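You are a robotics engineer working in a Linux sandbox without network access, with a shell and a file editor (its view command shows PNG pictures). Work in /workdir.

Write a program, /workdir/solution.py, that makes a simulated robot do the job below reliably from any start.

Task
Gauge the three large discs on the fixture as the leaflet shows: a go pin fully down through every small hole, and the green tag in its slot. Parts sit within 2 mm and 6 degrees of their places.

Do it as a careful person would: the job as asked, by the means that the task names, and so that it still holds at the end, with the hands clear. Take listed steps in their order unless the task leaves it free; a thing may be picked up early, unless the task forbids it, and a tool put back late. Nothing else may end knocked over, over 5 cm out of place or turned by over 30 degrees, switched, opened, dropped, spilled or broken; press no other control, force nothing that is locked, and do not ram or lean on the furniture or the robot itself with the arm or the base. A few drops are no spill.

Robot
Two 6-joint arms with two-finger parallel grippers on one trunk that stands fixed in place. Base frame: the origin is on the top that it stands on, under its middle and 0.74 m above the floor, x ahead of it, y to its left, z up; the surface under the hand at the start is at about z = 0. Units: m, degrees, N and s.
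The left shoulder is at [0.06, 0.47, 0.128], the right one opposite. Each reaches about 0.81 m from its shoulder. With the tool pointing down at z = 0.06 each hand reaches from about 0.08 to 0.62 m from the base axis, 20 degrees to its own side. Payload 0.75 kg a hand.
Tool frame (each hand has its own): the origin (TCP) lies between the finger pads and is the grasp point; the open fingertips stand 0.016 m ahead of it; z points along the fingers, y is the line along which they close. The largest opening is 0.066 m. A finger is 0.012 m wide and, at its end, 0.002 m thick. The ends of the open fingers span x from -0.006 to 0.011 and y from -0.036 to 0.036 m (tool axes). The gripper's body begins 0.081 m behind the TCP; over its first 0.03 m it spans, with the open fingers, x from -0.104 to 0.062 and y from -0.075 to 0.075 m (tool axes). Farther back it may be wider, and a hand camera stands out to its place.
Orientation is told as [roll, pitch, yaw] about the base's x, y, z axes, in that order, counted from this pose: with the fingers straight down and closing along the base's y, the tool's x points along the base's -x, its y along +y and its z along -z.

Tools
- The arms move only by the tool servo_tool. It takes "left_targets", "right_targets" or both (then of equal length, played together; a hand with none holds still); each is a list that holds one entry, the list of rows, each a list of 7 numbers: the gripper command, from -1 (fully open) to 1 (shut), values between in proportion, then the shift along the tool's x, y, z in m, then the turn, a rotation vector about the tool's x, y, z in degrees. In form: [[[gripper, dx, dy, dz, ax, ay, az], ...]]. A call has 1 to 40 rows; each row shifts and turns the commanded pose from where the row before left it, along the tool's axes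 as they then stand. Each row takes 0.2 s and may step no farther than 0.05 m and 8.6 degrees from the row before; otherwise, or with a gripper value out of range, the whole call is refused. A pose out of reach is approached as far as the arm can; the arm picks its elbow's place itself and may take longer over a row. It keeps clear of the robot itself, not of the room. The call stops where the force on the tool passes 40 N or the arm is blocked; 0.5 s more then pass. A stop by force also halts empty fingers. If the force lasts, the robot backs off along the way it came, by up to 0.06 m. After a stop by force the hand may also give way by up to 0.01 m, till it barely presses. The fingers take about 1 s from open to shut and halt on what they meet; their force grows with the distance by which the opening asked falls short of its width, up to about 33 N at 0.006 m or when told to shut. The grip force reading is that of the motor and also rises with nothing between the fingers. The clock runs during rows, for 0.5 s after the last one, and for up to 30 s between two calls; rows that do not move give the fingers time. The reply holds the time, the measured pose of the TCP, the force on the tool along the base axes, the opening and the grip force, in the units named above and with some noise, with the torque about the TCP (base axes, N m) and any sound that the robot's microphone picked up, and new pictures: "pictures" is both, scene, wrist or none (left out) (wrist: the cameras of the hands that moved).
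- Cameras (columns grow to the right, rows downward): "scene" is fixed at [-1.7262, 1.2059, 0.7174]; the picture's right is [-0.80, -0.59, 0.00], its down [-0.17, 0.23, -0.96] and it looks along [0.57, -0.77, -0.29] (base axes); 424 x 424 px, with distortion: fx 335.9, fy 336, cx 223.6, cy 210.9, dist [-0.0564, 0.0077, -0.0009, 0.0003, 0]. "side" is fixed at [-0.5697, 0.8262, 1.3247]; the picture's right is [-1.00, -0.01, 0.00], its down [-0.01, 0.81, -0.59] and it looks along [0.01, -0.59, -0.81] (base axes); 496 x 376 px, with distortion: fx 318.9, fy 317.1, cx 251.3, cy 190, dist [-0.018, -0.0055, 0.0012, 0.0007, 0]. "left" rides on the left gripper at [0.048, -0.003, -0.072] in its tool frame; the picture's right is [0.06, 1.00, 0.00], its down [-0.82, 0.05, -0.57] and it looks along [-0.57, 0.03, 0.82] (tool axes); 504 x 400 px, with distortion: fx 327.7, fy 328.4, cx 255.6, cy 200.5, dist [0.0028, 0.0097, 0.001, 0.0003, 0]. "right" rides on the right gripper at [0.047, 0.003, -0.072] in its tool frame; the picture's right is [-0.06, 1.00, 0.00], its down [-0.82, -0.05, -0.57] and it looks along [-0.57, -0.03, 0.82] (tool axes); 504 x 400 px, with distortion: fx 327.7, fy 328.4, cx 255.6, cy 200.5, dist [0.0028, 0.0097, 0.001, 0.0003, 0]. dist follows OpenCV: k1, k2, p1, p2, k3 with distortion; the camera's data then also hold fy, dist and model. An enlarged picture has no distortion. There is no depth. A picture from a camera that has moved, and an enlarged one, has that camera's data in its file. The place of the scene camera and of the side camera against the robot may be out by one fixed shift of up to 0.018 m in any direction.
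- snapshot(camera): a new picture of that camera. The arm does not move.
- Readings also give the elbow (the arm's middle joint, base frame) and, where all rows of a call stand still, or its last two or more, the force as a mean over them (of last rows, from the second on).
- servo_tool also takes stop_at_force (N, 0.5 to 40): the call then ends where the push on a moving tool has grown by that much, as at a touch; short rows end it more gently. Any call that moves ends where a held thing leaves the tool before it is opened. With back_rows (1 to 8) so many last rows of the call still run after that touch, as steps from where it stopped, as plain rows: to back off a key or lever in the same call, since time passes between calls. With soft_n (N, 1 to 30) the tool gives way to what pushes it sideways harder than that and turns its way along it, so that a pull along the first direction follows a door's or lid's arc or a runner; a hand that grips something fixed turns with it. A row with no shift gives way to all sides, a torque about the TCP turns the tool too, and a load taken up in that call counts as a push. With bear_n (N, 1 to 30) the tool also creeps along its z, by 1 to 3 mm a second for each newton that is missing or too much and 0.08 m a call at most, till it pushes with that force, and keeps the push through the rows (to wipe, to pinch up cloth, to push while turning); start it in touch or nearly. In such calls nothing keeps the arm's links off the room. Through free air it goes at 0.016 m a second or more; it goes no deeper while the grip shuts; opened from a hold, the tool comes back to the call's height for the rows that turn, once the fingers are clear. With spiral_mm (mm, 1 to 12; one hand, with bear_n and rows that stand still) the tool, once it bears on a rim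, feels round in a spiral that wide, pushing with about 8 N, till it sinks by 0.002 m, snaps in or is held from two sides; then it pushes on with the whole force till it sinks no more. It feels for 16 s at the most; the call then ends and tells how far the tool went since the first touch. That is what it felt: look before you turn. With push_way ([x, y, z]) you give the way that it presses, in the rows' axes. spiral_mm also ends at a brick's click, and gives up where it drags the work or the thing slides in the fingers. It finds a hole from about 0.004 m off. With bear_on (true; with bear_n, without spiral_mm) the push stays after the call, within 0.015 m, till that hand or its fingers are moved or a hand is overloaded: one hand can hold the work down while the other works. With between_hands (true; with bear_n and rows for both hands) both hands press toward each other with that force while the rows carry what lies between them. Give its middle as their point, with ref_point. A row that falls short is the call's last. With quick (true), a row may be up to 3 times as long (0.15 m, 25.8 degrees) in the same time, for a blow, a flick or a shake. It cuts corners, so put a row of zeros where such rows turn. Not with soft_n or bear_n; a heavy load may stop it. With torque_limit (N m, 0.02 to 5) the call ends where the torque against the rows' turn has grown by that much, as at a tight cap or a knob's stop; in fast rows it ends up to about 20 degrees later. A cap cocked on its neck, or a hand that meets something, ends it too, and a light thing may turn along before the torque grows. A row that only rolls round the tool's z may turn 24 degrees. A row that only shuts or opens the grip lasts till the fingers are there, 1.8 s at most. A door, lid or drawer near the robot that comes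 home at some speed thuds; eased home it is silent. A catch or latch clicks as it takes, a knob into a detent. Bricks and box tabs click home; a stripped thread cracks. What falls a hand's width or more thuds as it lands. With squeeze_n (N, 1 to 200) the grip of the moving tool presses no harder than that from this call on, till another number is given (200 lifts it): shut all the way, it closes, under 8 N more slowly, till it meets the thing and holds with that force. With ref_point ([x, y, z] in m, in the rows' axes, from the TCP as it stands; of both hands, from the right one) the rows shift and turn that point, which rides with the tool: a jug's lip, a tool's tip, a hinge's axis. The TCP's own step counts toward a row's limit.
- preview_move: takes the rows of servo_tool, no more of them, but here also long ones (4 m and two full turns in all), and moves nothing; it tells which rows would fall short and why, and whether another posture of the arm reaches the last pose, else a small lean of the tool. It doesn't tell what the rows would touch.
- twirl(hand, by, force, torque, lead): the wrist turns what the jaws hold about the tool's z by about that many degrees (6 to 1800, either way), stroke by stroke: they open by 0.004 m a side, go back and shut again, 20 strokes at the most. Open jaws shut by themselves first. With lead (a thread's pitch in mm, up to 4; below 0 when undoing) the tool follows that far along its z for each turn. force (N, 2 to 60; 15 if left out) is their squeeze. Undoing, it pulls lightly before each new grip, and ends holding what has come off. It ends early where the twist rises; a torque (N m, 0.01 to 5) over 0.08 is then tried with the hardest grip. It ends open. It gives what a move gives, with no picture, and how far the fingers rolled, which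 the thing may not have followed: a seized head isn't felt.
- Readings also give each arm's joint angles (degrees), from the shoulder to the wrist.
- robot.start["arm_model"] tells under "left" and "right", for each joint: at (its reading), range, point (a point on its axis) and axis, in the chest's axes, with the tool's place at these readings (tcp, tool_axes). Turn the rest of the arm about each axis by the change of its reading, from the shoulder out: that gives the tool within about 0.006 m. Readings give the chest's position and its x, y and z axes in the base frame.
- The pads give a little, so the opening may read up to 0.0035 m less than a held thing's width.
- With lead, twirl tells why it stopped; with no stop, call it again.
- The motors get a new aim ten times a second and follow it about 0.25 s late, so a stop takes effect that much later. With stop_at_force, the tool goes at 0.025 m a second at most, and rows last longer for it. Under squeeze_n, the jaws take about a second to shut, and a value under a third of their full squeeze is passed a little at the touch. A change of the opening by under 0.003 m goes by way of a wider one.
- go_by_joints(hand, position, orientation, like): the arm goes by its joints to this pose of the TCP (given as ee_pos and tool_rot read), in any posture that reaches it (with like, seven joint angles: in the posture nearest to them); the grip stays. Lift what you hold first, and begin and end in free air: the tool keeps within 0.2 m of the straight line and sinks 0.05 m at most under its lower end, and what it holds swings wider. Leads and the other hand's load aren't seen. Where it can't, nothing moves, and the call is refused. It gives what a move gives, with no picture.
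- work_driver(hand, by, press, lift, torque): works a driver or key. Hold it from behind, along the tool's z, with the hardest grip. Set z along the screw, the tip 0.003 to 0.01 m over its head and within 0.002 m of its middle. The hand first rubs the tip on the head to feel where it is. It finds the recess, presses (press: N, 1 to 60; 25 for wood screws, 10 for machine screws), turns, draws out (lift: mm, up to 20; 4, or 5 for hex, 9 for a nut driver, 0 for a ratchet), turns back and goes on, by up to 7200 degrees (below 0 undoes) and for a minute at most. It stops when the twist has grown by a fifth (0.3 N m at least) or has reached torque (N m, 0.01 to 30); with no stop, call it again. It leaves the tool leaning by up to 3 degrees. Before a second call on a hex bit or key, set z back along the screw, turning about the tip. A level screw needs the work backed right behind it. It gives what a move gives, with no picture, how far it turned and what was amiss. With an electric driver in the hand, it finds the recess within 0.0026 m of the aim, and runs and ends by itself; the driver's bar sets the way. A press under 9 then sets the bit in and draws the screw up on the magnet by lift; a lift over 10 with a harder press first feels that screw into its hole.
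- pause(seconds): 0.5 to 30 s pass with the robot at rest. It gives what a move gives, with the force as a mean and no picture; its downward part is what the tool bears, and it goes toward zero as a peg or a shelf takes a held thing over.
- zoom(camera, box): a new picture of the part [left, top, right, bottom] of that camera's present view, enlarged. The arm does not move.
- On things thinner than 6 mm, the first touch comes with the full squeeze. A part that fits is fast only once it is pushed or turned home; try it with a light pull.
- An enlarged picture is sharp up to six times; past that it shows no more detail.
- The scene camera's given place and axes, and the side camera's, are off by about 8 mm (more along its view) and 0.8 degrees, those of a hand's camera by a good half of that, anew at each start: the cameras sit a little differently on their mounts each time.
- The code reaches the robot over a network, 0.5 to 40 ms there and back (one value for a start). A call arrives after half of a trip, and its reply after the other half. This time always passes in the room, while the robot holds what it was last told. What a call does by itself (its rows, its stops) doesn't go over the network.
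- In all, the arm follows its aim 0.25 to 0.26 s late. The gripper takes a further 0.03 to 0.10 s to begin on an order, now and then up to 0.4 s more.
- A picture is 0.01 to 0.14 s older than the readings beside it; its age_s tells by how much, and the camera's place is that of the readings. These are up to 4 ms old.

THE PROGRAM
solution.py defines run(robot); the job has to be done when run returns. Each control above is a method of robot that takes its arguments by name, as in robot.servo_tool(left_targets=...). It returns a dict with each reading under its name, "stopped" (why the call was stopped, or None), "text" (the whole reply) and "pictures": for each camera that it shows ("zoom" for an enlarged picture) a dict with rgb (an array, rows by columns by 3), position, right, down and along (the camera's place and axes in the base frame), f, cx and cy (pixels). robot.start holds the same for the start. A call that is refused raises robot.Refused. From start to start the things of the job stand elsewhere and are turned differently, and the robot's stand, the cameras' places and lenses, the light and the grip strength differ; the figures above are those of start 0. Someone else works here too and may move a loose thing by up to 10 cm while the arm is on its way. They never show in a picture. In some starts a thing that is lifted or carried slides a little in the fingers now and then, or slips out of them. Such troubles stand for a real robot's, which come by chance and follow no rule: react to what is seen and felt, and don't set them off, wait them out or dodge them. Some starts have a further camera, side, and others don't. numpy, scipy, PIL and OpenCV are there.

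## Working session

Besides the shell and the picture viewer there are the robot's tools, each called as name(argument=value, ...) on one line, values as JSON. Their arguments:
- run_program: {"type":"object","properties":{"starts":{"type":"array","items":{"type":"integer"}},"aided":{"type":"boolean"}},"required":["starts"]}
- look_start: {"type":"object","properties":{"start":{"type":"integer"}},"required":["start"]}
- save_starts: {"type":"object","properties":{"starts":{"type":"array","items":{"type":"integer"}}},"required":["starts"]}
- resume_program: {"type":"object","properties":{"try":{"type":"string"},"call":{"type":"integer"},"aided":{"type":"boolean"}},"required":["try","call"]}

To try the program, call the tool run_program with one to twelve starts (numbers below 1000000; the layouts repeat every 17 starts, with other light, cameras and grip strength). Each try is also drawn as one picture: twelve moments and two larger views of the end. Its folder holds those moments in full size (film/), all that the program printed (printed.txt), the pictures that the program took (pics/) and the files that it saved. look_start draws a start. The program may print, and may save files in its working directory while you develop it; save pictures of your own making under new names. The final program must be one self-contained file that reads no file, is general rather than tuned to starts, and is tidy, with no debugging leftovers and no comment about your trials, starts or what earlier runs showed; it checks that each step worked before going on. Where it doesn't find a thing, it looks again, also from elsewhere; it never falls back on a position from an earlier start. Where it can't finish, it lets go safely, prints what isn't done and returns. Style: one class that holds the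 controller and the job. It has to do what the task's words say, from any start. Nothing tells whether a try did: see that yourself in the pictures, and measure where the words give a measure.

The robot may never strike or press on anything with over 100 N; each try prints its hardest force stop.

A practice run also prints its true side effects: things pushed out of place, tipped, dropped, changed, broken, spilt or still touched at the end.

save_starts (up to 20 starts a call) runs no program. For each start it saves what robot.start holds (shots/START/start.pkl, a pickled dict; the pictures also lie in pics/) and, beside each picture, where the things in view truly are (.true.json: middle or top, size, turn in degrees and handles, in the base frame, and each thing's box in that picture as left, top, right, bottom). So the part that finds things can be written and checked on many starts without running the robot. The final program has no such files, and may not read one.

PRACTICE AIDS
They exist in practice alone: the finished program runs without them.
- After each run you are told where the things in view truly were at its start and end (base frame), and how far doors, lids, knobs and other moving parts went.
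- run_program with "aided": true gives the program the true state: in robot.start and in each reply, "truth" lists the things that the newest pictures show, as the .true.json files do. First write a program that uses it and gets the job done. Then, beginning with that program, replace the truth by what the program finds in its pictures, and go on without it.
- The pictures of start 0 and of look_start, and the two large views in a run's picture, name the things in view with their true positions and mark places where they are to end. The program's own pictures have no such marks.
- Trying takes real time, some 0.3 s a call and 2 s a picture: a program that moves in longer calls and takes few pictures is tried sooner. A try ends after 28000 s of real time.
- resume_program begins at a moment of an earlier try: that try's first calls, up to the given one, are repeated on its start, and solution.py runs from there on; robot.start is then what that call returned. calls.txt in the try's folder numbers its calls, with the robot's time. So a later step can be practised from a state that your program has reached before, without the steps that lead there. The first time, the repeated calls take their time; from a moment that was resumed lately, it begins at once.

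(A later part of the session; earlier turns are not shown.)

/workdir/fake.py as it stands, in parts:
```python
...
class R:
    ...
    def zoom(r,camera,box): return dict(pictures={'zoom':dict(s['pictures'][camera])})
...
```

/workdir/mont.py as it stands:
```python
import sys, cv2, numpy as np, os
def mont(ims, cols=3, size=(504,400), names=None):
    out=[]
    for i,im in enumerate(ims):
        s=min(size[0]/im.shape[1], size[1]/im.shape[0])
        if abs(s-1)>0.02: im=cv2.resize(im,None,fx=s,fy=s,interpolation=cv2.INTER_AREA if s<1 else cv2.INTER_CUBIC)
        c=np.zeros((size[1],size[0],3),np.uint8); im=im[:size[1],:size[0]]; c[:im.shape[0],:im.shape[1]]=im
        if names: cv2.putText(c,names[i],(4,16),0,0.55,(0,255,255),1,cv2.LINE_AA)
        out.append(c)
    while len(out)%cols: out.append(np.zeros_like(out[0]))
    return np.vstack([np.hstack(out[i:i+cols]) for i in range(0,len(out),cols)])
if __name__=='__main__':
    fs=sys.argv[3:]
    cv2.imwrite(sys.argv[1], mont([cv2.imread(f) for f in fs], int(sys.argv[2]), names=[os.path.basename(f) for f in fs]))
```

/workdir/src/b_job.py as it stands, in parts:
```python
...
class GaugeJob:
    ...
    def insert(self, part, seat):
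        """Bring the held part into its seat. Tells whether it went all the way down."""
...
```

```bash
cd /workdir && cat src/b_job.py | sed -n 1,420p
```

```text
# ---------------------------------------------------------------- the job

# How each part is handled.
#   hold, shifts      the point pinched: a frame on the part, and steps from it along and across the hand's heading
#   headings, lean    the hand's ways to it, in that frame
#   width, under      its size across the fingers, and the height of its middle when it lies flat
#   opening, release  the fingers' gap before the pick and after letting go
#   clear             how far over the grip the fingers are free of it
#   period, depth     the turn after which it looks the same again, and how deep it sits in its seat
#   play, swing       how loose it is across the fingers, and how readily it pivots between them
#   push              the push up to which it stays put in them
#   hunt, puts        the steps in which a pivot that the camera can't see is tried out, and the tries with one grip
DISC = SimpleNamespace(
    hold=pose((0, 0, 3)), shifts=[(0, 0)], headings=range(-180, 180, 10), lean=5,
    width=2 * DISC_RADIUS, under=2.5, opening=62.0, release=56.0, clear=18.0,
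    period=120, depth=SPIGOT_TOP - NEST_TOP, play=2.0, swing=1.0, push=12.0, hunt=0.0, puts=10)
PIN = SimpleNamespace(
    hold=pose((0, 0, 36)), shifts=[(0, 0), (3.5, 0)], headings=range(-180, 180, 10), lean=25,
    width=2 * HANDLE_RADIUS, under=5.5, opening=26.0, release=20.0, clear=32.0,
    period=10, depth=SHANK_LENGTH, play=0.3, swing=1.0, push=9.0, hunt=0.0, puts=10)
TAG = SimpleNamespace(
    hold=pose((0, 0, 36)), shifts=[(-16, 0)], headings=(-90, 90), lean=20,
    width=2 * TAG_HALF_THICK, under=28.0, opening=24.0, release=10.0, clear=36.0,
    period=180, depth=SLOT_TOP - SLOT_FLOOR, play=0.03, swing=0.25, push=9.0, hunt=1.7, puts=24)
FALLEN_PIN = SimpleNamespace(**dict(vars(PIN), shifts=[(0, 0), (0, -7), (0, 7)]))
PIN_BY_ITS_ENDS = SimpleNamespace(**dict(
    vars(PIN), hold=pose((0, 0, PIN_LENGTH / 2), (90, 0, 0)) @ pose(turn=(0, 90, 0)), shifts=[(0, 0), (-3, 0), (3, 0)],
    headings=(0, 180), width=PIN_LENGTH, opening=OPEN, release=60.0, period=360, puts=0))
TAG_BY_ITS_EDGES = SimpleNamespace(**dict(
    vars(TAG), shifts=[(0, 0)], headings=(0, 180), lean=25, width=2 * TAG_HALF_WIDTH, under=1.5,
    opening=OPEN, release=60.0, clear=30.0, play=1.0, swing=1.0, push=8.0, hunt=0.8))
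STYLES = {"disc": DISC, "pin": PIN, "tag": TAG}
BENCH = np.array([(0, 0, 1, 0.0)])
# The robot's pole and the feet of its arms.
TRUNK = [drum((-15, 0), 0, 80, 48), drum((-15, 0), 0, 1000, 30)] + [
    drum((60, y), 0, top, radius) for y in (-470, 470) for top, radius in ((84, 110), (150, 45))]
DETOUR = np.array([-0.6, -1.6, -1.2, 1.2, -1.2, 1.2])  # where each joint comes from when the arm lands
WOBBLE = np.array([1.2, 1.2, 1.2, 0.5, 0.5, 0.5])  # the hand's error that changes from place to place
CLEAR_HEIGHT = 90.0  # over all things on the stations
BEARING_FORCE = 10.5  # N; more than friction alone shows
AWKWARD = 5.0  # the cost past which a grip won't do for seating
MOST_TRIES = 60  # for one part
HUNT = (0, 0, 0, 1, -1, 0, 2, -2, 3, -3, 4, -4)
BENCH_GRID = np.stack(np.meshgrid(np.arange(0, 480, 10), np.arange(-500, 501, 10), [0.0]), -1)[:, :, 0]
# How a held part may have moved in the fingers: pivoted, slid along its axis, slid aside.
SLIPS = sorted(product(range(-30, 31, 6), range(-4, 13, 4), [0]), key=norm)
SIDE_SLIPS = list(product(range(-20, 21, 10), range(-4, 13, 4), (-8, -4, 4, 8)))
# How high a part may stick in its seat.
HEIGHTS = [pose((0, 0, height)) for height in (0, 4, 8, 13)]
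# The ways in which a fallen part may come to rest.
SLANTS = [np.eye(4)] + [pose(turn=(*(slant * towards(way)), 0)) for slant in (22, 48) for way in range(0, 360, 45)]
RESTS = {"disc": SLANTS + [pose(turn=(*(slant * towards(way)), 0))
                           for slant in (70, 90) for way in range(0, 360, 20)],
         "pin": [upright((0, 0), 0, way) @ pose(turn=(0, slant, 0)) for slant in range(0, 181, 30)
                 for way in range(0, 360, 15 if slant % 180 else 360)],
         "tag": [slant @ upright((0, 0), 0, way) @ pose(turn=(0, 90, 0))
                 for slant in SLANTS for way in range(0, 180, 15)]
         + [upright((0, 0), 0, way) @ pose(turn=(edge, 0, 0)) for edge in (0, 90) for way in range(0, 180, 15)]}
# Where to aim the camera: the stand is on the left of the bench, the rack on the right, the fixture between them.
SEARCH_POINTS = {"stand": ((190, 300), (80, 280), (300, 320), (280, 440), (200, 180)),
                 "rack": ((200, -290), (80, -280), (310, -300), (280, -440), (200, -180)),
                 "fixture": ((210, 0), (130, 0), (290, 0), (210, 90), (210, -90))}


def read_pose(reading, hand):
    tool = pose(1000 * np.array(reading[hand + "_ee_pos"]))
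    tool[:3, :3] = Rotation.from_euler("xyz", reading[hand + "_tool_rot"], True).as_matrix() * (-1, 1, -1)
    return tool


def cheapest(options):
    return min(options, key=lambda option: option[0], default=(np.inf, None))


class GaugeJob:
    """Controls the arms, one at a time, and does the job.

    Each arm has a Kalman filter. Its state is the errors of the six joints, of the shoulder's
    place (3) and of the hand's pose (6), then place and turn of each station as that arm sees it.
    """

    def __init__(self, robot):
        self.robot, self.reading = robot, robot.start
        spread = np.r_[[2.5] * 6, [5.0] * 3, WOBBLE, [100.0] * 9]
        self.arms = left, right = [
            SimpleNamespace(name=hand, shoulder=np.array([60, SIDE[hand] * 470, 128.0]), state=np.zeros(24),
                            doubt=np.diag(spread ** 2), aim=read_pose(robot.start, hand), trim=np.zeros(6),
                            opening=OPEN, mount=None, balance=None, held=None, gripped=None, looked_from=None)
            for hand in HANDS]
        self.arm = left
        self.stations = self.fixture, self.rack, self.stand = [
            SimpleNamespace(name=name, states=np.arange(3) + 15 + 3 * index) for index, name in enumerate(PLATES)]
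        self.bare = np.zeros(BENCH_GRID.shape[:2], np.uint8)
        self.parts, self.failed_grips = [], []
        for peg, nest in zip(PEGS, NESTS):
            self.add_part("disc", left, self.stand, upright(peg, PEG_SEAT), upright(nest, NEST_TOP))
            for hole in hole_places(nest):
                self.add_part("pin", right, self.rack, upright(RACK_HOLES[len(self.every("pin"))], RACK_FLOOR),
                              upright(hole, NEST_TOP + DISC_HEIGHT - SHANK_LENGTH))
        self.add_part("tag", left, self.stand, upright(TAG_HOLDER, TAG_HOLDER_FLOOR), upright(SLOT, SLOT_FLOOR))

    def add_part(self, kind, arm, home, at, seat):
        """Note a part, in the order of the job. Its pose is in the frame of its home: a station or an arm."""
        self.parts.append(SimpleNamespace(
            name=f"{kind} {len(self.every(kind)) + 1}", number=len(self.parts), kind=kind, style=STYLES[kind],
            arm=arm, home=home, pose=at, seat=seat, turn_known=kind != "disc", astray=False,
            tries=0, puts=0, stalls=[], laid_at=[]))

    def every(self, kind):
        return [part for part in self.parts if part.kind == kind]

    def free_arms(self):
        return [arm for arm in self.arms if arm.held is None]

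    def is_placed(self, part):
        return any(part.home is station for station in self.stations)

    # ------------------------------------------------------------ where things truly are

    def joints(self):
        return inverse(self.arm, read_pose(self.reading, self.arm.name))

    def tool(self, state=None):
        error = self.arm.state if state is None else state
        return pose(error[6:9]) @ forward(self.arm, self.joints() + error[:6]) @ pose(error[9:12], error[12:15])

    def joints_for(self, tool):
        """The joint readings at which the tool truly has that pose."""
        error = self.arm.state
        return inverse(self.arm, pose(-error[6:9]) @ tool @ inv(pose(error[9:12], error[12:15]))) - error[:6]

    def camera(self, state=None):
        return self.tool(state) @ self.arm.mount

    def place_of(self, station, state=None):
        x, y, yaw = (self.arm.state if state is None else state)[station.states]
        return upright((x, y), 0, yaw)

    def pose_of(self, part):
        return (self.tool() if part.home is self.arm else self.place_of(part.home)) @ part.pose

    def width(self):
        return 1000 * self.reading[self.arm.name + "_gripper_width"]

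    def bearing_force(self):
        """How hard the hand seems to press down; friction alone makes it up to 6 N."""
        return self.reading[self.arm.name + "_force"][2]

    def forget(self, travel):
        """The farther the arm has moved, the less the last picture tells about its error."""
        arm, kept = self.arm, np.exp(-(travel + 2.0) / 150)
        joints, local = np.arange(6), np.arange(9, 15)
        arm.state[local] *= kept
        arm.doubt[local] *= kept
        arm.doubt[:, local] *= kept
        arm.doubt[local, local] += (1 - kept ** 2) * WOBBLE ** 2
        arm.doubt[joints, joints] += (1 - kept) * 0.05 ** 2

    def learn(self, station, fit, pivot):
        """Kalman step: take in the pose at which the hand camera has seen a station."""
        def miss(state):
            return twist(inv(fit.pose @ pivot) @ inv(self.camera(state)) @ self.place_of(station, state) @ pivot)
        arm, state = self.arm, self.arm.state
        if station is not self.fixture:
            arm.doubt[station.states, station.states] += 3.0 ** 2
        noise = fit.covariance + np.diag([0.05] * 3 + [0.08] * 3) ** 2
        for _ in range(3):
            error = miss(state)
            rates = np.transpose([(miss(state + nudge) - error) / 0.01 for nudge in 0.01 * np.eye(len(state))])
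            gain = arm.doubt @ rates.T @ inv(rates @ arm.doubt @ rates.T + noise)
            state = arm.state - gain @ (error + rates @ (arm.state - state))
        rest = np.eye(len(state)) - gain @ rates
        arm.state, arm.doubt = state, rest @ arm.doubt @ rest.T + gain @ noise @ gain.T

    def obstacles(self, without):
        """The solids of the bench, the stations and the parts on them, but for one part."""
        shapes = [placed(station_shape(station.name), self.place_of(station)) for station in self.stations]
        shapes += [placed(PART_SHAPES[part.kind](np.full(3, 100.0)), self.pose_of(part)) for part in self.parts
                   if part is not without and self.is_placed(part)]
        return [BENCH] + [solid for shape in shapes for solid in shape[1]]

    def strain(self, tool, opening=OPEN):
        """A cost that passes 1 where a joint is at its limit or the hand at the robot's trunk."""
        q = self.joints_for(tool) + self.arm.trim
        room = gaps(carry(forward(self.arm, q), hand_points(opening)), TRUNK)
        return np.exp(-np.r_[q - JOINT_LOW, JOINT_HIGH - q, room - 8] / 6).sum()

    def trespass(self, points):
        """For each point, a cost that grows as it lies behind the fixture, where the leaflet and the wall are."""
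        fixture = self.place_of(self.fixture)[:3, 3]
        x, y, z = np.moveaxis(points - fixture, -1, 0)
        depth = fixture.any() * np.maximum(np.minimum(x - 0.7 * z - 50, 350 - np.abs(y)), x - 290).clip(0)
        return depth / 25 + (depth / 50) ** 2

    def intrusion(self, tool):
        return self.trespass(carry(tool, GRIPPER_BODY)).max()

    def drawn_back(self, tool, limit):
        """The pose, brought so much nearer that it intrudes no more than that."""
        while self.intrusion(tool) > limit:
            tool = pose((-10, 0, 0)) @ tool
        return tool

    # ------------------------------------------------------------ moving

    def drive(self, aims):
        """Play one row for each commanded pose. Tells whether all were played out."""
        arm = self.arm
        for first in range(0, len(aims), 40):
            rows, told, before = [], arm.aim, read_pose(self.reading, arm.name)
            for aim in aims[first:first + 40]:
                step = twist(inv(told) @ aim)
                shift, turn = step[:3].round(1), step[3:].round(2)
                told = told @ pose(shift, turn)
                rows.append(np.r_[1 - 2 * arm.opening / OPEN, shift / 1000, turn].tolist())
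            self.reading, arm.aim = self.robot.servo_tool(**{arm.name + "_targets": [rows]}), told
            after = read_pose(self.reading, arm.name)
            self.forget(norm(twist(inv(before) @ after) * (1, 1, 1, 3, 3, 3)))
            if self.reading["stopped"] or "out of reach" in self.reading["text"]:
                arm.aim = after
                return False
        return True

    def glide(self, aims, pace=35.0, rest=1):
        """Go through commanded poses in straight lines."""
        path = [self.arm.aim]
        for aim in aims:
            start = path[-1]
            step = twist(inv(start) @ aim)
            count = int(max(norm(step[:3]) / pace, norm(step[3:]) / 8)) + 1
            path += [start @ pose(*np.split(step * (k + 1) / count, 2)) for k in range(count)]
        return self.drive(path[1:] + path[-1:] * rest)

    def move(self, *tools):
        return self.glide([forward(self.arm, self.joints_for(tool) + self.arm.trim) for tool in tools])

    def travel(self, goal):
        """Go to a pose over all things and round the leaflet, with the wrist turning the way its joints allow."""
        lowest = np.vstack([hand_points(OPEN)] + ([self.arm.held.pose[:3, 3]] if self.arm.held else []))
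        ends = [raised(end, max(CLEAR_HEIGHT - carry(end, lowest)[:, 2].min(), 0)) for end in (self.tool(), goal)]
        joints = np.linspace(*map(self.joints_for, ends), 6)[1:-1]
        between = [forward(self.arm, q + self.arm.state[:6]) for q in joints]
        for tool, point in zip(between, np.linspace(ends[0][:3, 3], ends[1][:3, 3], 6)[1:]):
            tool[:3, 3] = point
        between = [self.drawn_back(tool, max(map(self.intrusion, ends)) + 0.5) for tool in between]
        return self.move(ends[0], *between, ends[1], goal) or norm(twist(inv(goal) @ self.tool())) < 30

    def settle(self, goal, within, point=PINCH, tries=8):
        """Land on a pose until a point of the tool is within (level, upright, turn) of its place.

        Every joint arrives from the same side each time, so that its friction repeats.
        Tells whether the way was free."""
        arm = self.arm
        for attempt in range(tries):
            tool = self.tool()
            off = carry(tool, point) - carry(goal, point)
            errors = np.array([norm(off[:2]), abs(off[2]), norm(twist(inv(goal) @ tool)[3:])])
            if np.all(errors < np.array(within) * (1 + attempt / tries)):
                break
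            q = self.joints_for(goal)
            aims = [forward(arm, q + arm.trim + share * DETOUR) for share in (0.5, 1, 1, 0.66, 0.33, 0)]
            if not self.glide(aims) or self.bearing_force() > BEARING_FORCE:
                return False
            arm.trim = np.clip(arm.trim + max(0.8 / (attempt + 1), 0.35) * (q - self.joints()), -3, 3)
        return True

    def ease(self, goal, point=PINCH, stride=8.0, push=BEARING_FORCE):
        """Bring a point of the tool straight up or down to a goal, in steps that put its drift right.

        The steps shorten as the hand begins to bear, and end at that push. Gives the height over the goal."""
        arm, off = self.arm, goal - carry(self.tool(), point)
        way, aims = np.sign(off[2]), []
        if way > 0:
            # Friction changes sides when the arm begins to rise; take that up before it moves.
            q, lever = inverse(arm, arm.aim), norm(goal[:2] - arm.shoulder[:2])
            q[[1, 2, 4]] = (self.joints() + arm.trim)[[1, 2, 4]] + (-0.15 - lever / 310, -0.8, 0.25)
            aims = [forward(arm, q)]
        for _ in range(int(1.5 * abs(off[2]) / stride) + 4):
            length = min(way * off[2] + 1, stride * np.clip((push - self.bearing_force()) / 4.5, 0.3, 1))
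            step = pose(np.r_[np.clip(0.5 * off[:2], -3, 3), way * length])
            played = self.glide(aims + [step @ (aims or [arm.aim])[0]], pace=5, rest=0)
            aims, off = [], goal - carry(self.tool(), point)
            if not played or way * off[2] < 1 or self.bearing_force() > push:
                break
        return -off[2]

    def rise(self, by):
        self.ease(carry(self.tool(), PINCH) + (0, 0, by))

    def set_fingers(self, opening):
        self.arm.opening = opening
        self.drive([self.arm.aim] * 2)

    def park(self):
        side = SIDE[self.arm.name]
        for _ in range(3):
            if self.travel(hand_pose((215, side * 410, 190), -side * 30, 0)):
                break

    def change_to(self, arm):
        if arm is not self.arm:
            self.park()
            self.holds()
            self.arm = arm

    # ------------------------------------------------------------ looking

    def fit_mount(self):
        """Find from the outline of the open fingers how the camera sits on the hand, and its colour cast."""
        arm = self.arm
        picture = self.robot.snapshot(camera=arm.name)["pictures"][arm.name]
        told = pose(1000 * np.array(picture["position"]))
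        told[:3, :3] = Rotation.from_matrix(np.c_[picture["right"], picture["down"], picture["along"]]).as_matrix()
        told = inv(read_pose(self.reading, arm.name)) @ told
        outlines = [finger_outline(self.width(), side) for side in (1, -1)]
        shape = [stroke(a, b, 0, 0.02, 1.0) for corners in outlines for a, b in zip(corners, corners[1:])], []
        view = make_view(picture)
        starts = [slide_onto(view, shape, raised(inv(told), depth), 40) for depth in range(-12, 13, 6)]
        fit = max((fit_shape([view], shape, at, [6, 6, 8, 0.5, 0.5, 0.5], told, (10, 5, 3, 2), inv(told))
                   for at in starts), key=lambda fit: fit.share)
        arm.mount, arm.balance = inv(fit.pose), white_balance(picture)
        return fit.share > 0.8

    def calibrate(self):
        """Fit the camera's mount; where the fingers don't stand out, try against another background."""
        side = SIDE[self.arm.name]
        for x, y in ((215, 410), (330, 440), (240, 540), (180, 300)):
            self.travel(hand_pose((x, side * y, 190), -side * 30, 0))
            if self.fit_mount():
                return
        raise RuntimeError(f"the {self.arm.name} hand's camera doesn't show its fingers")

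    def views(self, focus=None, radius=32.0):
        """The hand camera's picture and, with a point to focus on, an enlarged one round it."""
        arm = self.arm
        arm.looked_from = self.tool()[:3, 3]
        views = [make_view(self.robot.snapshot(camera=arm.name)["pictures"][arm.name], arm.balance)]
        if focus is not None:
            point = carry(inv(self.camera()), focus)
            size = np.array(views[0].free.shape[::-1])
            half = size * np.clip(radius * views[0].focal[0] / max(point[2], 1) / size[0], 0.1, 0.4)
            middle = np.clip(project(views[0], point), half, size - half)
            box = np.r_[middle - half, middle + half].round().astype(int).tolist()
            views.append(make_view(self.robot.zoom(camera=arm.name, box=box)["pictures"]["zoom"], arm.balance))
        for view in views:
            for side in (1, -1):
                corners = finger_outline(self.width(), side)
                corners = np.vstack([corners, corners[-1] + (-25, 0, -25), corners[-1] + (-25, side * 90, -25),
                                     corners[0] + (5, side * 50, 0)])
                cover(view, project(view, carry(inv(arm.mount), corners)).round().astype(np.int32))
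        return views

    def survey(self, point, distance):
        """Look at a point from high up, and note where the bench is bare."""
        self.travel(self.viewpoint(point, distance))
        views = self.views()
        seen = colours(views[0], project(views[0], carry(inv(self.camera()), BENCH_GRID)))
        self.bare[seen.free] = seen.bench[seen.free]
        return views

    def part_shape(self, part, at):
        edges, solids = PART_SHAPES[part.kind](inv(at)[:3, 3])
        return edges if part.turn_known else edges[:2], solids

    def scene(self, station, at, without=None):
        """The shape of a station with its parts; what the hand holds, or lies astray, may hide it."""
        edges, solids = station_shape(station.name)
        for part in self.parts:
            if part is not without and part.home is station:
                shape = placed(self.part_shape(part, at @ part.pose), part.pose)
                edges, solids = edges + ([] if part.astray else shape[0]), solids + shape[1]
            elif part is not without and part is self.arm.held:
                seen = inv(self.arm.mount) @ part.pose
                solids += [solid - (0, 0, 0, 1.2) for solid in placed(self.part_shape(part, seen), inv(at) @ seen)[1]]
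        return edges, solids

    def fit_station(self, station, views, at, reach):
        """Fit a station from a first guess. Gives the fit and the pivot of its covariance."""
        if reach:
            at = slide_onto(views[0], self.scene(station, at), at, reach)
        pivot = inv(at) @ inv(self.arm.mount) @ pose((0, 0, 30))
        doubt = [8.0] * 3 + [4.0] * 3 if reach else [3.0] * 3 + [1.2] * 3
        rough = fit_shape(views[:1], self.scene(station, at), at, doubt, pivot, (12, 8, 4) if reach else (8, 4)).pose
        return fit_shape(views, self.scene(station, rough), rough, doubt, pivot, (3, 2), at), pivot

    def track(self, station, views):
        """Find a station near where it is expected and learn from that. The farther off, the better it has to fit."""
        at = inv(self.camera()) @ self.place_of(station)
        fit, pivot = max((self.fit_station(station, views, at, reach) for reach in (0, 40)),
                         key=lambda found: found[0].count * found[0].share)
        off = norm(twist(inv(at @ pivot) @ fit.pose @ pivot))
        if fit.share < min(0.5 + 0.02 * off, 0.62) or fit.count < 50:
            return False
        self.learn(station, fit, pivot)
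        return True

    def viewpoint(self, target, distance, face=(0, 0, 0)):
        """A comfortable pose from which the hand camera sees a point over the fingertips, and a face not edge-on."""
        radial, options = bearing(target - self.arm.shoulder), []
        for lean in range(-30, 35, 5):
            for askew in range(-60, 61, 20):
                tool = hand_pose((0, 0, 0), radial + askew, lean)
                tool = pose(target - carry(tool @ self.arm.mount, (0, -0.15 * distance, distance))) @ tool
                outside = max(tool[0, 3] - max(target[0], 240), abs(tool[1, 3]) - 560, 0)
                facing = abs(((tool @ self.arm.mount)[:3, 3] - target) @ face) / distance
                options.append((self.strain(tool) + self.intrusion(tool) + (lean + outside) / 100
                                + abs(askew) / 500 - 2 * min(facing, 0.5), tool))
        return self.drawn_back(cheapest(options)[1], 1.2)

    def inspect(self, part, at, distance, radius):
        """Go and look at a part that is thought to have that pose."""
        middle = (at @ MIDDLES[part.kind])[:3, 3]
        self.travel(self.viewpoint(middle, distance, at[:3, :3] @ FACES[part.kind]))
        return self.views(middle, radius)

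    def stand_off(self, tool, point, height):
        """The pose that much higher from which the hand camera sees a point in the same direction."""
        way = (tool @ self.arm.mount)[:3, 3] - point
```

```bash
cd /workdir && cat > /tmp/m49.py <<'E'
import cv2,glob,sys
sys.path.insert(0,'/workdir')
from mont import mont
ims=[];names=[]
for s in range(3000,3012):
    f=sorted(glob.glob(f'runs/049_start{s}/pics/*zoom.png'))[-1]
    ims.append(cv2.imread(f));names.append(str(s))
cv2.imwrite('/workdir/m49_end.png',mont(ims,4,names=names))
E
python /tmp/m49.py; cat src/b_job.py | sed -n 420,1000p
```

```text
        way = (tool @ self.arm.mount)[:3, 3] - point
        return pose(np.r_[way[:2] / max(way[2], 0.7 * norm(way[:2])), 1] * height) @ tool

    def find(self, station):
        """Search the bench for a station, and look straight at it. One that was seen before can't have turned far."""
        known = self.arm.state[station.states]
        before = [self.place_of(station)] * int(known.any())
        for xy in [place[:2, 3] for place in before] + list(SEARCH_POINTS[station.name]):
            for second_look in (False, True):
                views, camera = self.survey(np.r_[xy, 15.0], 310), self.camera()
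                guesses = [guess for guess in plate_candidates(views[0], camera, station.name, xy) + before
                           if not before or abs(wrap(bearing(guess[:, 0]) - known[2])) <= 45]
                if not guesses:
                    break
                fit, pivot = max((self.fit_station(station, views, inv(camera) @ guess, 24) for guess in guesses),
                                 key=lambda found: found[0].count * found[0].share)
                sure = fit.share > 0.62 and fit.count > 180 and tilt(camera @ fit.pose) < 12
                place = camera @ fit.pose if sure else guesses[0]
                if sure and (second_look or norm(place[:2, 3] - xy) < 45):
                    return self.note_place(station, place, fit, pivot)
                xy = place[:2, 3]
        raise RuntimeError(f"the {station.name} was not found")

    def note_place(self, station, place, fit, pivot):
        """Start afresh with a station's place, and tell the other arm."""
        self.arm.state[station.states] = (*place[:2, 3], bearing(place[:, 0]))
        self.arm.doubt[station.states, station.states] += 100.0 ** 2
        self.learn(station, fit, pivot)
        for arm in self.arms:
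            if station is not self.fixture or not arm.state[station.states].any():
                arm.state[station.states] = self.arm.state[station.states]

    def measure(self, part, views):
        """Measure how a disc is turned on its station, or how deep another part sits. Tells if it is there."""
        station = inv(self.camera()) @ self.place_of(part.home)
        solids, fits = self.scene(part.home, station, part)[1], []
        for change in DISC_TURNS if part.kind == "disc" else HEIGHTS:
            guess = part.pose @ change
            edges, own = PART_SHAPES[part.kind](inv(station @ guess)[:3, 3])
            fits.append(fit_shape(views, (edges, own + [solid @ guess for solid in solids]), station @ guess,
                                  [0.4, 0.4, 1, 1, 1, 6 if part.kind == "disc" else 1], reaches=(5, 3, 2)))
        fit = max(fits, key=lambda fit: fit.share + 0.08 * (fit is fits[0]))
        if fit.share <= (0.75 if part.kind == "tag" else 0.55):
            return False
        part.pose, part.turn_known = inv(station) @ fit.pose, True
        return True

    def fit_slip(self, views, turn, slide, aside):
        """The cost and the fit of the held part, supposing that it has pivoted and slid by about that much."""
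        arm, part = self.arm, self.arm.held
        play, swing = part.style.play, part.style.swing
        pinch = pose(PINCH, (0, bearing(arm.gripped[[2, 0], 2]), 0))
        pivot = inv(arm.gripped) @ pinch @ pose((aside, 0, slide))
        at = expected = inv(arm.mount) @ pinch @ pose(turn=(0, turn, 0)) @ inv(pivot)
        doubt = [2 if aside else 0.5 + abs(turn) / 40, play / 3, 3 if slide or aside else 0.5,
                 play, swing * (4 if part.stalls or slide or aside else 1.5), play]
        for used, reaches in ((views[:1], (8, 4)), (views, (4, 2))):
            fit = fit_shape(used, self.part_shape(part, at), at, doubt, pivot, reaches, expected)
            at = fit.pose
        return -merit(fit) + (abs(turn) / 3 + 8 * bool(turn)) / swing + 8 * bool(slide) + 35 * bool(aside), fit

    def fit_held(self, views):
        """Measure how the held part sits in the fingers. The worse it fits as it was gripped, the more is tried."""
        arm, part, fits = self.arm, self.arm.held, []
        for slips, surprise, misses in ((SLIPS[:1], 3, 0.1), (SLIPS[1:], 10, 0.25), (SIDE_SLIPS, 0, 0)):
            fits += [self.fit_slip(views, *slip) for slip in slips]
            fit = cheapest(fits)[1]
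            if fit.surprise < surprise and fit.misses <= misses * fit.count:
                break
        if fit.share < 0.58:
            return False
        part.pose = arm.mount @ fit.pose
        if fit is not fits[0][1]:
            arm.gripped = part.pose
        return True

    # ------------------------------------------------------------ finding a lost part

    def blank_others(self, part, views):
        """Get the bearings and mask the known parts; of a disc only the bore, as another may lean on it."""
        for station in self.stations:
            self.track(station, views)
        for view in views:
            for other in self.parts:
                if other is not part and self.is_placed(other):
                    body = BODIES[other.kind] * ((0.35, 0.35, 1) if other.kind == "disc" else 1)
                    cover(view, silhouette(view, carry(inv(self.camera()) @ self.pose_of(other), body)))
            view.patches = green_patches(view)

    def fit_stray(self, part, views, guesses, reach):
        """The score and the pose of the best fit of a stray part within reach of these guesses."""
        camera, body, middle, rough = self.camera(), BODIES[part.kind], MIDDLES[part.kind][:3, 3], []
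        for at in inv(camera) @ guesses:
            shape = self.part_shape(part, at)
            at = slide_onto(views[0], shape, at, int(reach * views[0].focal[0] / norm(at[:3, 3])))
            rough.append((judge(views[0], part.kind, shape, at), at))
        solids, tried, fits = self.obstacles(part), [], []
        for _, at in sorted(rough, key=lambda found: -found[0])[:300]:
            if len(tried) < 30 and all(norm(twist(inv(at) @ other)) > 6 for other in tried):
                tried.append(at)
                score, at = fit_loose(views, part.kind, self.part_shape(part, at), at)
                sunk = -gaps(carry(camera @ at, np.vstack([middle, 0.6 * body + 0.4 * middle])), solids).min()
                afloat = gaps(carry(camera @ at, body), solids).min()
                fits.append((score - 0.04 * max(sunk - 3, afloat - 8, 0), camera @ at))
        return max(fits, key=lambda fit: fit[0], default=(0.0, None))

    def spot(self, part, views, around, radius):
        """Look round a point for a part, wherever its colour shows and in any way that it may lie."""
        self.blank_others(part, views)
        ticks = np.arange(-radius, radius + 1, 8 if part.kind == "pin" else 16)
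        ground, guesses = np.array([(around[0] + x, around[1] + y, 0) for x in ticks for y in ticks]), []
        for station in self.stations:
            *halves, top = PLATES[station.name]
            ground[np.all(np.abs(carry(inv(self.place_of(station)), ground)[:, :2]) < halves, 1), 2] = top
        for rest in RESTS[part.kind] @ inv(MIDDLES[part.kind]):
            seeds = ground - (0, 0, min(carry(rest, BODIES[part.kind])[:, 2].min(), rest[2, 3]))
            seen = colours(views[0], project(views[0], carry(inv(self.camera()), seeds)))
            # A standing disc takes on the bench's colour, so a close look tries every place.
            likely = seen.free & (~seen.bench | (len(views) > 1)) if part.kind == "disc" else seen.green
            guesses += [pose(seed) @ rest for seed in seeds[likely]]
        return self.fit_stray(part, views, np.reshape(guesses, (-1, 4, 4)), 10)

    def suspects(self, part, xy):
        """Survey the bench round a point. Gives the poses of the part that deserve a close look."""
        views = self.survey(np.r_[xy, 15.0], 290)
        score, best = self.spot(part, views, xy, 192)
        standing = rim_candidates(views[0], self.camera(), xy) if part.kind == "disc" else []
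        solids = self.obstacles(part)[1:] + TRUNK
        return [best] * int(score > 0.4) + [
            at for at in standing if at[0, 3] > 20 and gaps(at[None, :3, 3] * (1, 1, 0.2), solids).min() > 0]

    def search(self, part):
        """Look for a lost part on the way that it went since the last picture, then farther and farther off."""
        start, end = self.arm.looked_from[:2], part.pose[:2, 3]
        elsewhere = [np.array([x, y]) for x in (70, 190, 310) for y in range(-390, 391, 130)]
        for xy in [0.7 * start + 0.3 * end, end] + sorted(elsewhere, key=lambda xy: norm(2 * xy - start - end)):
            if norm(xy - self.arm.shoulder[:2]) > 620:
                self.change_to(min(self.free_arms(), key=lambda arm: norm(xy - arm.shoulder[:2])))
            self.arm.opening, part.turn_known = OPEN, part.kind != "disc"
            for guess in self.suspects(part, xy):
                middle = (guess @ MIDDLES[part.kind])[:3, 3]
                score, at = self.spot(part, self.inspect(part, guess, 220, 55), middle, 16)
                if score > 0.46:
                    return self.adopt(part, at)
        raise RuntimeError(f"{part.name} was lost and not found again")

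    def adopt(self, part, at):
        """Note where a lost part lies, and which arm is to take it and how. One among the racked pins goes last."""
        part.home = min(self.stations, key=lambda station: gaps(
            carry(inv(self.place_of(station)) @ at, BODIES[part.kind]), station_shape(station.name)[1]).min())
        part.pose, part.astray, part.turn_known = inv(self.place_of(part.home)) @ at, True, True
        styles = {"disc": [DISC], "pin": [FALLEN_PIN, PIN_BY_ITS_ENDS],
                  "tag": [TAG_BY_ITS_EDGES if abs(at[2, 0]) > 0.5 else TAG]}[part.kind]
        looking, options = self.arm, []
        for self.arm, part.style in product(self.free_arms(), styles):
            # The right arm has more room to lay a pin or the tag down for a new grip.
            weight = 1.25 if part.kind != "disc" and self.arm.name == "left" else 1.0
            options.append((weight * self.plan_grip(part)[0], (self.arm, part.style)))
        self.arm, (part.arm, part.style) = looking, cheapest(options)[1]
        racked = [pin for pin in self.every("pin") if pin.home is self.rack and not pin.astray]
        if part.kind == "pin" and part.home is self.rack and racked:
            last = racked[-1]
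            part.pose, part.arm, last.pose, last.arm = last.pose, last.arm, part.pose, part.arm
            part.astray, part.style, last.astray, last.style = False, last.style, True, part.style

    # ------------------------------------------------------------ handling the parts

    def best_turn(self, part, in_hand, solids):
        """The cost and the pose of a part's seat, turned as suits the arm when the part is held so."""
        options, fixture, opening = [], self.place_of(self.fixture), part.style.release
        lean = bearing(-in_hand[[2, 0], 2])
        blind = max(-25 - lean, lean - 55, 0)
        for turn in range(0, 360, part.style.period):
            seat = part.seat @ pose(turn=(0, 0, turn))
            tool = fixture @ seat @ inv(in_hand)
            liked = (bearing(tool[:3, 3] - self.arm.shoulder) - SIDE[self.arm.name] * 90) / 2
            askew = wrap(bearing(tool[:, 1]) - 90 - liked)
            if abs(askew) <= 100 and blind < 8:
                options.append((self.strain(tool, opening) + self.strain(raised(tool, 60)) + (askew / 80) ** 2 + blind
                                + crowding(carry(tool, hand_points(opening)), solids) + self.intrusion(tool), seat))
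        return cheapest(options)

    def grip_choices(self, part):
        """Poses of the tool in the part's frame, each with its lean and how far it is from the best point to pinch."""
        style, source = part.style, self.pose_of(part)
        leans = range(-180, 180, 5) if part.astray else range(-20, 50, 5)
        for lean, heading, shift in product(leans, style.headings, np.array(style.shifts)):
            grip = style.hold @ upright((0, 0), 0, heading) @ hand_pose((*shift, 0), 0, lean)
            tool, off = source @ grip, norm(shift - style.shifts[0])
            eye = (grip @ self.arm.mount)[:3, 3]
            blind = part.astray and part.kind == "disc" and np.sign(source[2, 2]) * eye[2] < 0.5 * norm(eye)
            if tilt(tool) > 122 and not blind:
                yield grip, lean, off
                too_deep = (source @ MIDDLES[part.kind])[2, 3] - style.under - carry(tool, FINGERTIPS)[:, 2].min()
                if part.astray and too_deep > 0:
                    yield inv(source) @ raised(tool, too_deep), lean, off + too_deep

    def plan_grip(self, part):
        """The cost and the grip that best suits both pick and seat, or else serves to lay the part down anew."""
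        style, source, solids, options, seating = part.style, self.pose_of(part), self.obstacles(part), [], {}
        for grip, lean, off in self.grip_choices(part):
            tool = source @ grip
            askew = wrap(bearing(tool[:, 1]) - 90 - bearing(tool[:3, 3] - self.arm.shoulder))
            if abs(askew) > 100 and not part.astray:
                continue
            alike = lean if part.kind == "pin" else len(options)
            if alike not in seating:
                cost = self.best_turn(part, inv(grip), solids)[0]
                seating[alike] = cost + ((lean - style.lean) / 30) ** 2 if cost < AWKWARD else AWKWARD + abs(lean) / 30
            cost = (2 * self.strain(tool, style.opening) + crowding(carry(tool, hand_points(style.opening)), solids)
                    + seating[alike] + (askew / 130) ** 2 + off / (10 if part.astray else 4))
            if self.failed_grips:
                cost += 2 * np.exp(-norm(self.joints_for(tool) - self.failed_grips, axis=1) / 40).sum()
            if part.astray:
                cost += self.intrusion(tool) + 4 * crowding(carry(tool, GRIPPER_BODY), solids)
            options.append((cost, grip))
        return cheapest(options)

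    def grips(self, style):
        return max(style.width - 3.6, 0.3 * style.width) < self.width() < style.width + 2

    def holds(self):
        """Tell by the opening whether the part is still in the fingers; if not, note it as lost."""
        part = self.arm.held
        if part and not self.grips(part.style):
            self.lose(part)
        return self.arm.held is not None

    def lose(self, part):
        part.pose, part.home, part.arm, self.arm.held = self.pose_of(part), None, self.arm, None

    def verify(self, part):
        """Measure a part on its station, or else note it as lost. From where it is gripped the tag shows no face."""
        for distance in (200, 240, 280) if part.kind == "tag" else (0, 180, 250):
            at = self.pose_of(part)
            if distance:
                views = self.inspect(part, at, distance, 55 if part.kind == "tag" else 32)
            else:
                views = self.views(at[:3, 3] if part.kind == "disc" else None)
            if self.track(part.home, views) and self.measure(part, views):
                return
        self.lose(part)

    def follow(self, part):
        """Measure anew where a stray part lies. Tells whether it still lies much as before."""
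        before = self.pose_of(part)
        views = self.views((before @ MIDDLES[part.kind])[:3, 3], 55)
        self.blank_others(part, views)
        score, at = self.fit_stray(part, views, [before], 12)
        if score < 0.42 or tilt(inv(before) @ at) > 30:
            return False
        part.pose = inv(self.place_of(part.home)) @ at
        return True

    def sight(self, part):
        """Look at a part that is to be picked. Tells whether all is as expected."""
        if part.astray:
            return self.follow(part)
        views = self.views()
        if not self.track(part.home, views):
            self.find(part.home)
            return False
        if not part.turn_known:
            if not self.measure(part, views):
                self.verify(part)
            return False
        return True

    def pick(self, part):
        """Make one try at gripping a part and lifting it."""
        arm, style, grip = self.arm, part.style, self.plan_grip(part)[1]
        if grip is None:
            raise RuntimeError(f"{part.name} lies where it can't be gripped")

        def goal(height=0.0):
            return raised(self.pose_of(part) @ grip, height)

        if part.turn_known:
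            self.failed_grips.append(self.joints_for(goal()))
        arm.opening = OPEN
        if not (self.travel(self.stand_off(goal(30), self.pose_of(part)[:3, 3], 35)) and self.sight(part)):
            return
        arm.opening = style.opening
        if not (self.move(goal(65), goal(style.clear)) and self.settle(goal(style.clear), (2.5, 4, 1.5))
                and self.sight(part) and self.settle(goal(style.clear), (2.5, 4, 1.5))):
            return
        # Round a stray part the fingertips go on, more slowly, till they feel the ground.
        depth, stride, short = (-2.0, 4.5, 7) if part.astray else (0.0, 8.0, 3)
        if self.ease(carry(goal(depth), PINCH), stride=stride) < short:
            self.set_fingers(0)
            if self.grips(style):
                if part.astray:
                    self.follow(part)
                else:
                    self.track(part.home, self.views())
                # The pads centre the part and square it up; only its place between them is free.
                off = twist(pose(-PINCH) @ inv(self.tool()) @ goal() @ pose(PINCH))
                part.pose = arm.gripped = pose(PINCH + off[:3], (0, off[4], 0)) @ inv(grip @ pose(PINCH))
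                part.pose[1, 3] -= (part.pose @ style.hold)[1, 3]
                part.home, part.astray, part.puts, part.stalls = arm, False, 0, []
                arm.held, self.failed_grips = part, []
                self.rise(13)
                return
            self.set_fingers(style.opening)
        self.rise(style.clear)
        if not part.astray:
            self.verify(part)

    def lay_down(self, part):
        """Let go of the held part on a new, bare spot of the bench, turned so that a better grip is to be had."""
        solids, hand, options = self.obstacles(part), hand_points(part.style.release), []
        corners = carry(part.pose, np.vstack([BODIES[part.kind], (0, 0, 0)]))
        shoulder = self.arms[part.kind != "disc"].shoulder
        room = 10 * cv2.distanceTransform(np.pad(self.bare, 1), cv2.DIST_L2, 5)[1:-1, 1:-1]
        # The hand that takes up a lying pin or tag leans out beyond it.
        beyond = BENCH_GRID + 0.35 * (part.kind != "disc") * (BENCH_GRID - shoulder) * (1, 1, 0)
        unfit = (np.exp((55 - room) / 10) + ((norm(BENCH_GRID - shoulder, axis=2) - 340) / 120) ** 2
                 + np.exp((norm(BENCH_GRID - self.arm.shoulder, axis=2) - 600) / 25)
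                 + np.exp((150 - BENCH_GRID[..., 0]) / 30) + self.trespass(beyond)
                 + sum(4 * np.exp(-norm(BENCH_GRID - spot, axis=2) / 60) for spot in part.laid_at))
        for cost, spot in sorted(zip(unfit.ravel(), BENCH_GRID.reshape(-1, 3).tolist()))[:60:10]:
            axis = (0, 0, 1) if part.kind == "disc" else (*towards(bearing(spot - shoulder)), 0)
            for heading in range(0, 360, 15):
                for lean in range(-60, 80, 5):
                    tool = hand_pose(spot, heading, lean)
                    tool = raised(tool, -min(carry(tool, corners)[:, 2].min(), carry(tool, hand)[:, 2].min(),
                                             carry(tool, GRIPPER_BODY)[:, 2].min() - 8))
                    fall, facing = carry(tool, corners)[:, 2].min(), (tool @ part.pose)[:3, 2] @ axis
                    # A disc only has to be well past its edge to tip face up.
                    gain = 2 * facing + 12 * np.clip(facing, 0, 0.33) * (part.kind == "disc")
                    options.append((cost + 2 * self.strain(tool) + self.intrusion(tool) + fall / 10 - gain
                                    + crowding(carry(tool, hand), solids[1:]), tool))
        tool = cheapest(options)[1]
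        part.laid_at.append(tool[:3, 3])
        if self.travel(raised(tool, 20)) and self.settle(raised(tool, 20), (6, 5, 2)):
            self.ease(carry(tool, PINCH), stride=5.0, push=8.0)
            self.set_fingers(OPEN)
            self.lose(part)
            self.arm.looked_from = part.pose[:3, 3]
            self.rise(30)

    def hover(self, seat):
        """Look at the held part and its seat, and bring the one just over the other."""
        part = self.arm.held
        views = self.views(self.pose_of(part)[:3, 3])
        if not self.fit_held(views):
            return False
        if not self.track(self.fixture, views):
            self.find(self.fixture)
            return False
        # A disc's first pin may have turned it by missing its hole.
        before = self.parts[part.number - 1]
        if before.kind == "disc" and part.stalls and self.measure(before, views) and not self.is_seated(before):
            return False
        goal = raised(self.place_of(self.fixture) @ seat @ inv(part.pose), part.style.depth + 4.5)
        height = self.tool()[2, 3] - goal[2, 3]
        if height > 10 and not self.move(raised(goal, height), raised(goal, 10), goal):
            return False
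        return self.settle(goal, (1.5, 2, 1) if height > 10 else (0.6, 1.5, 0.8), part.pose[:3, 3])

    def insert(self, part, seat):
        """Bring the held part into its seat. Tells whether it went all the way down."""
        arm, style, stalls = self.arm, part.style, len(part.stalls)
        pivoted = inv(part.pose) @ pose(PINCH, (0, style.hunt * HUNT[stalls % len(HUNT)], 0)) @ pose(-PINCH) @ part.pose
        spiral = min(0.12 * stalls, 0.35 if style.hunt else 0.7) * towards(137 * stalls)
        aside = upright(spiral) @ seat @ pivoted
        mouth = raised(self.place_of(self.fixture) @ seat, style.depth)
        if (self.travel(self.stand_off(mouth @ inv(part.pose), mouth[:3, 3], 42))
                and self.hover(aside) and self.hover(aside)):
            self.ease(carry(self.place_of(self.fixture), aside[:3, 3]), part.pose[:3, 3], 3.0, style.push)
        height = self.pose_of(part)[2, 3] - mouth[2, 3]
        if height < 2.5 + style.hunt - style.depth:
            return True
        if self.bearing_force() > 7:
            if part.stalls and abs(height - part.stalls[-1]) < 1.2 and 1.5 < abs(height) < 12:
                # Twice stopped at the same wrong height: it sits that much higher or lower in the fingers.
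                part.pose = arm.gripped = part.pose @ pose((0, 0, -height))
            part.stalls.append(height)
        self.rise(max(-height, 0) + 6)
        return False

    def put(self, part):
        """Make one try at seating the held part. Where this grip won't do, lay the part down for another."""
        style, (cost, seat) = part.style, self.best_turn(part, part.pose, self.obstacles(part))
        part.puts += 1
        if cost > 1.5 * AWKWARD or part.puts > style.puts:
            return self.lay_down(part)
        if not self.insert(part, seat):
            return
        target = carry(self.place_of(self.fixture), seat[:3, 3])
        self.set_fingers(style.release)
        part.home, part.pose, part.style, self.arm.held = self.fixture, seat, STYLES[part.kind], None
        self.rise(style.clear - 6)
        self.arm.opening = OPEN
        self.move(raised(self.tool(), 10), raised(self.tool(), 25), self.stand_off(self.tool(), target, 25))
        self.verify(part)

    def is_seated(self, part):
        if part.home is not self.fixture:
            return False
        off = inv(part.seat) @ part.pose
        turned = part.kind != "pin" and abs(wrap(bearing(off[:, 0]), part.style.period)) > 2.5
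        return norm(off[:3, 3]) < 2 and tilt(off) < 5 and not turned

    # ------------------------------------------------------------ the whole job

    def get_ready(self):
        """Calibrate both hand cameras, find the stations, and settle in which order the rack is emptied."""
        left, right = self.arms
        for arm in self.arms:
            self.change_to(arm)
            self.calibrate()
        for arm, station in ((right, self.fixture), (right, self.rack), (left, self.fixture), (left, self.stand)):
            self.change_to(arm)
            self.find(station)
        rack = self.place_of(self.rack)
        holes = sorted(RACK_HOLES, key=lambda xy: norm(carry(rack, (*xy, 0)) - right.shoulder))
        for pin, xy in zip(self.every("pin"), holes):
            pin.pose = upright(xy, RACK_FLOOR)

    def advance(self, part):
        """Take the next step with a part: search for it, pick it or put it."""
        self.change_to(part.arm)
        if part.home is None:
            self.search(part)
        elif part.home is not part.arm:
            self.pick(part)
            if part.astray:
                self.lose(part)
        elif self.holds():
            self.put(part)
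        self.holds()

    def stand_clear(self):
        """Lay down what is still held, and take both hands away."""
        for arm in self.arms:
            self.change_to(arm)
            for _ in range(3):
                if self.holds():
                    self.lay_down(arm.held)
        self.park()

    def unseated(self):
        return [part for part in self.parts if not self.is_seated(part)]

    def work(self):
        try:
            self.get_ready()
            while self.unseated():
                part = self.unseated()[0]
                if part.tries == MOST_TRIES:
                    raise RuntimeError(f"{part.name} could not be seated")
                part.tries += 1
                self.advance(part)
            print("Done: three discs, nine pins and the tag are seated.")
        except (RuntimeError, ValueError, cv2.error, self.robot.Refused) as trouble:
            print(f"Stopped: {trouble}. Not done: {', '.join(part.name for part in self.unseated())}.")
        finally:
            self.stand_clear()


def run(robot):
    GaugeJob(robot).work()
```

View /workdir/m49_end.png

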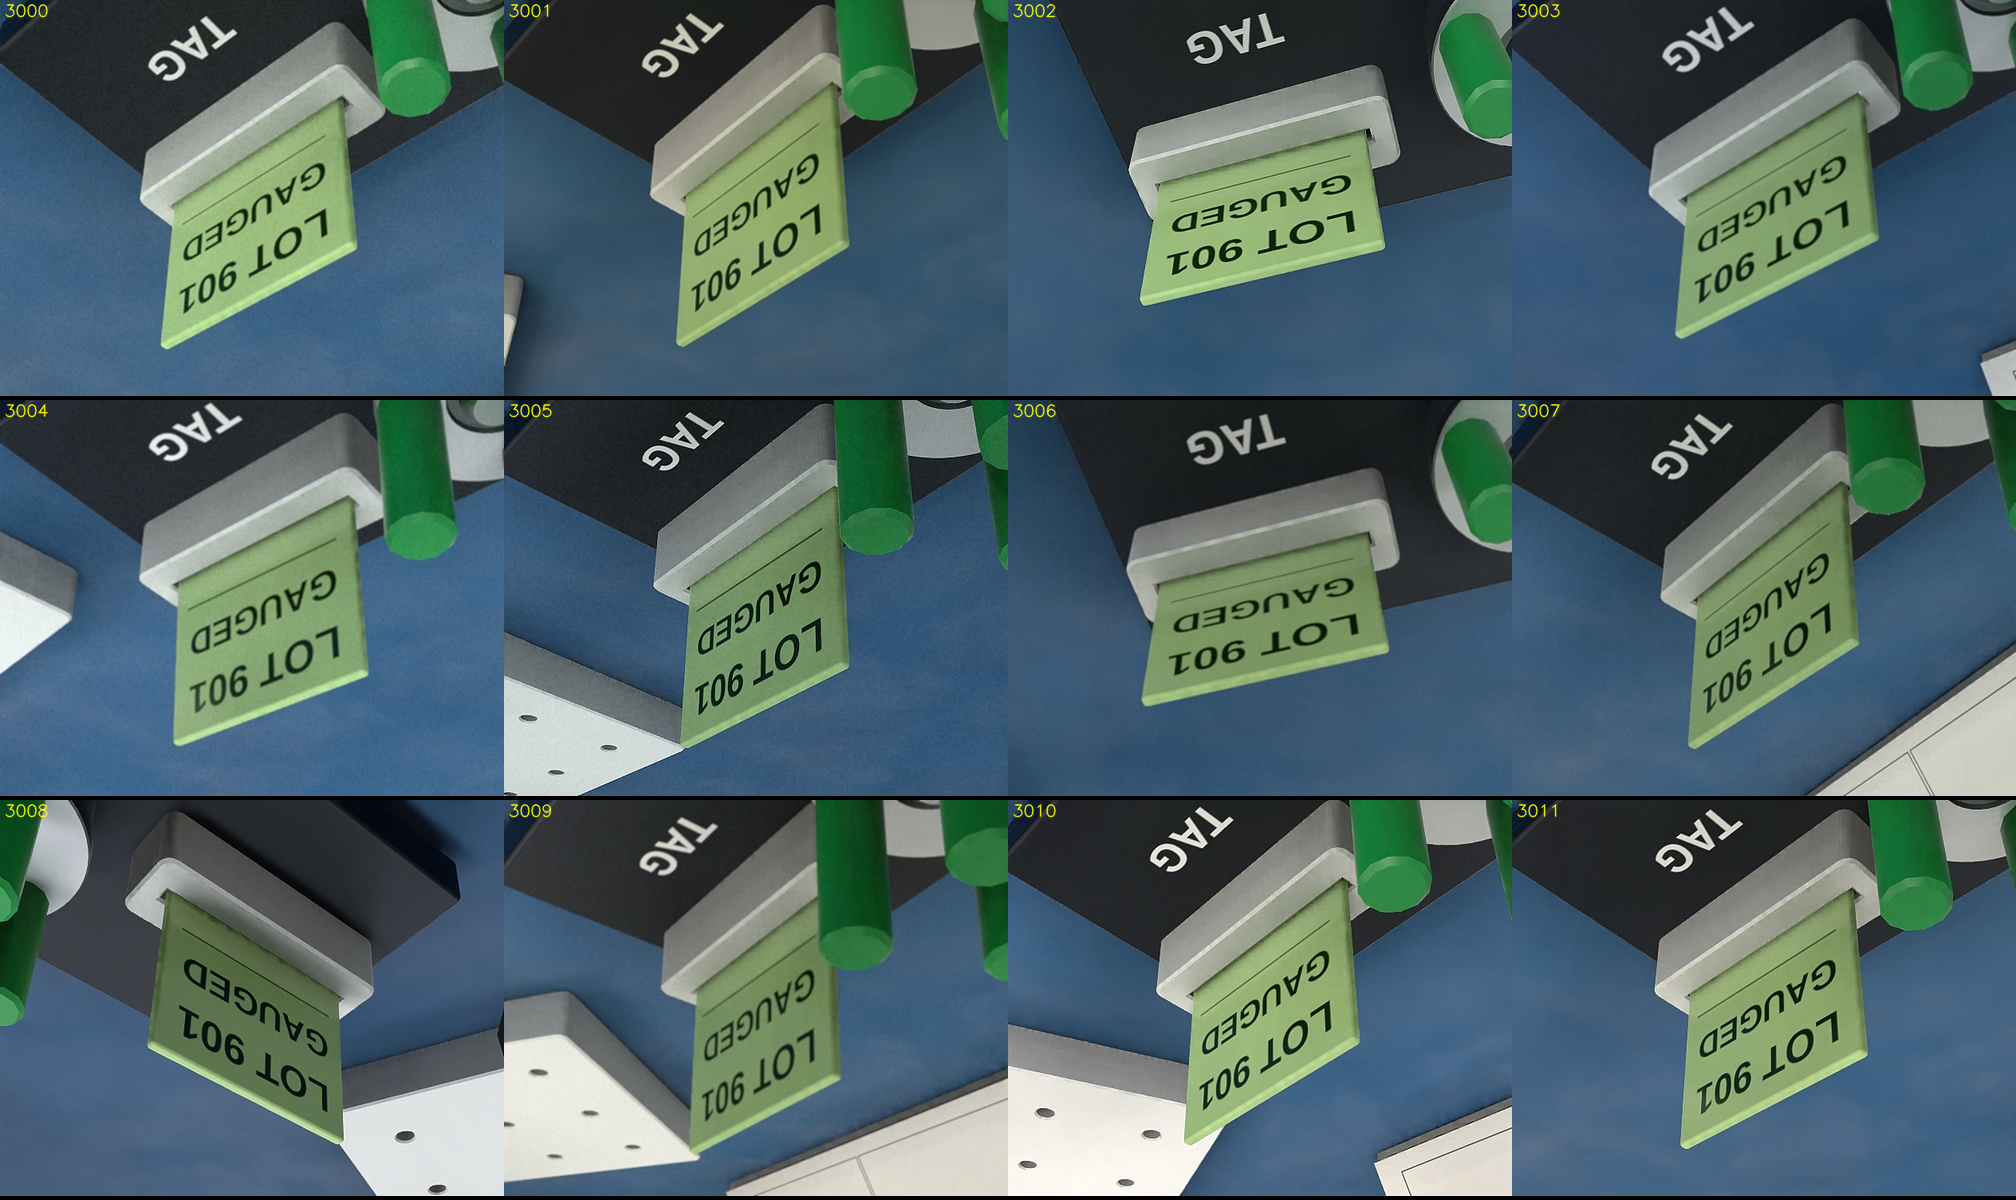

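```bash
cd /workdir && sed -i 's/\*zoom.png/*left.png/; s/m49_end/m49_end_wide/' /tmp/m49.py && python /tmp/m49.py
```

```text
(no output)
```

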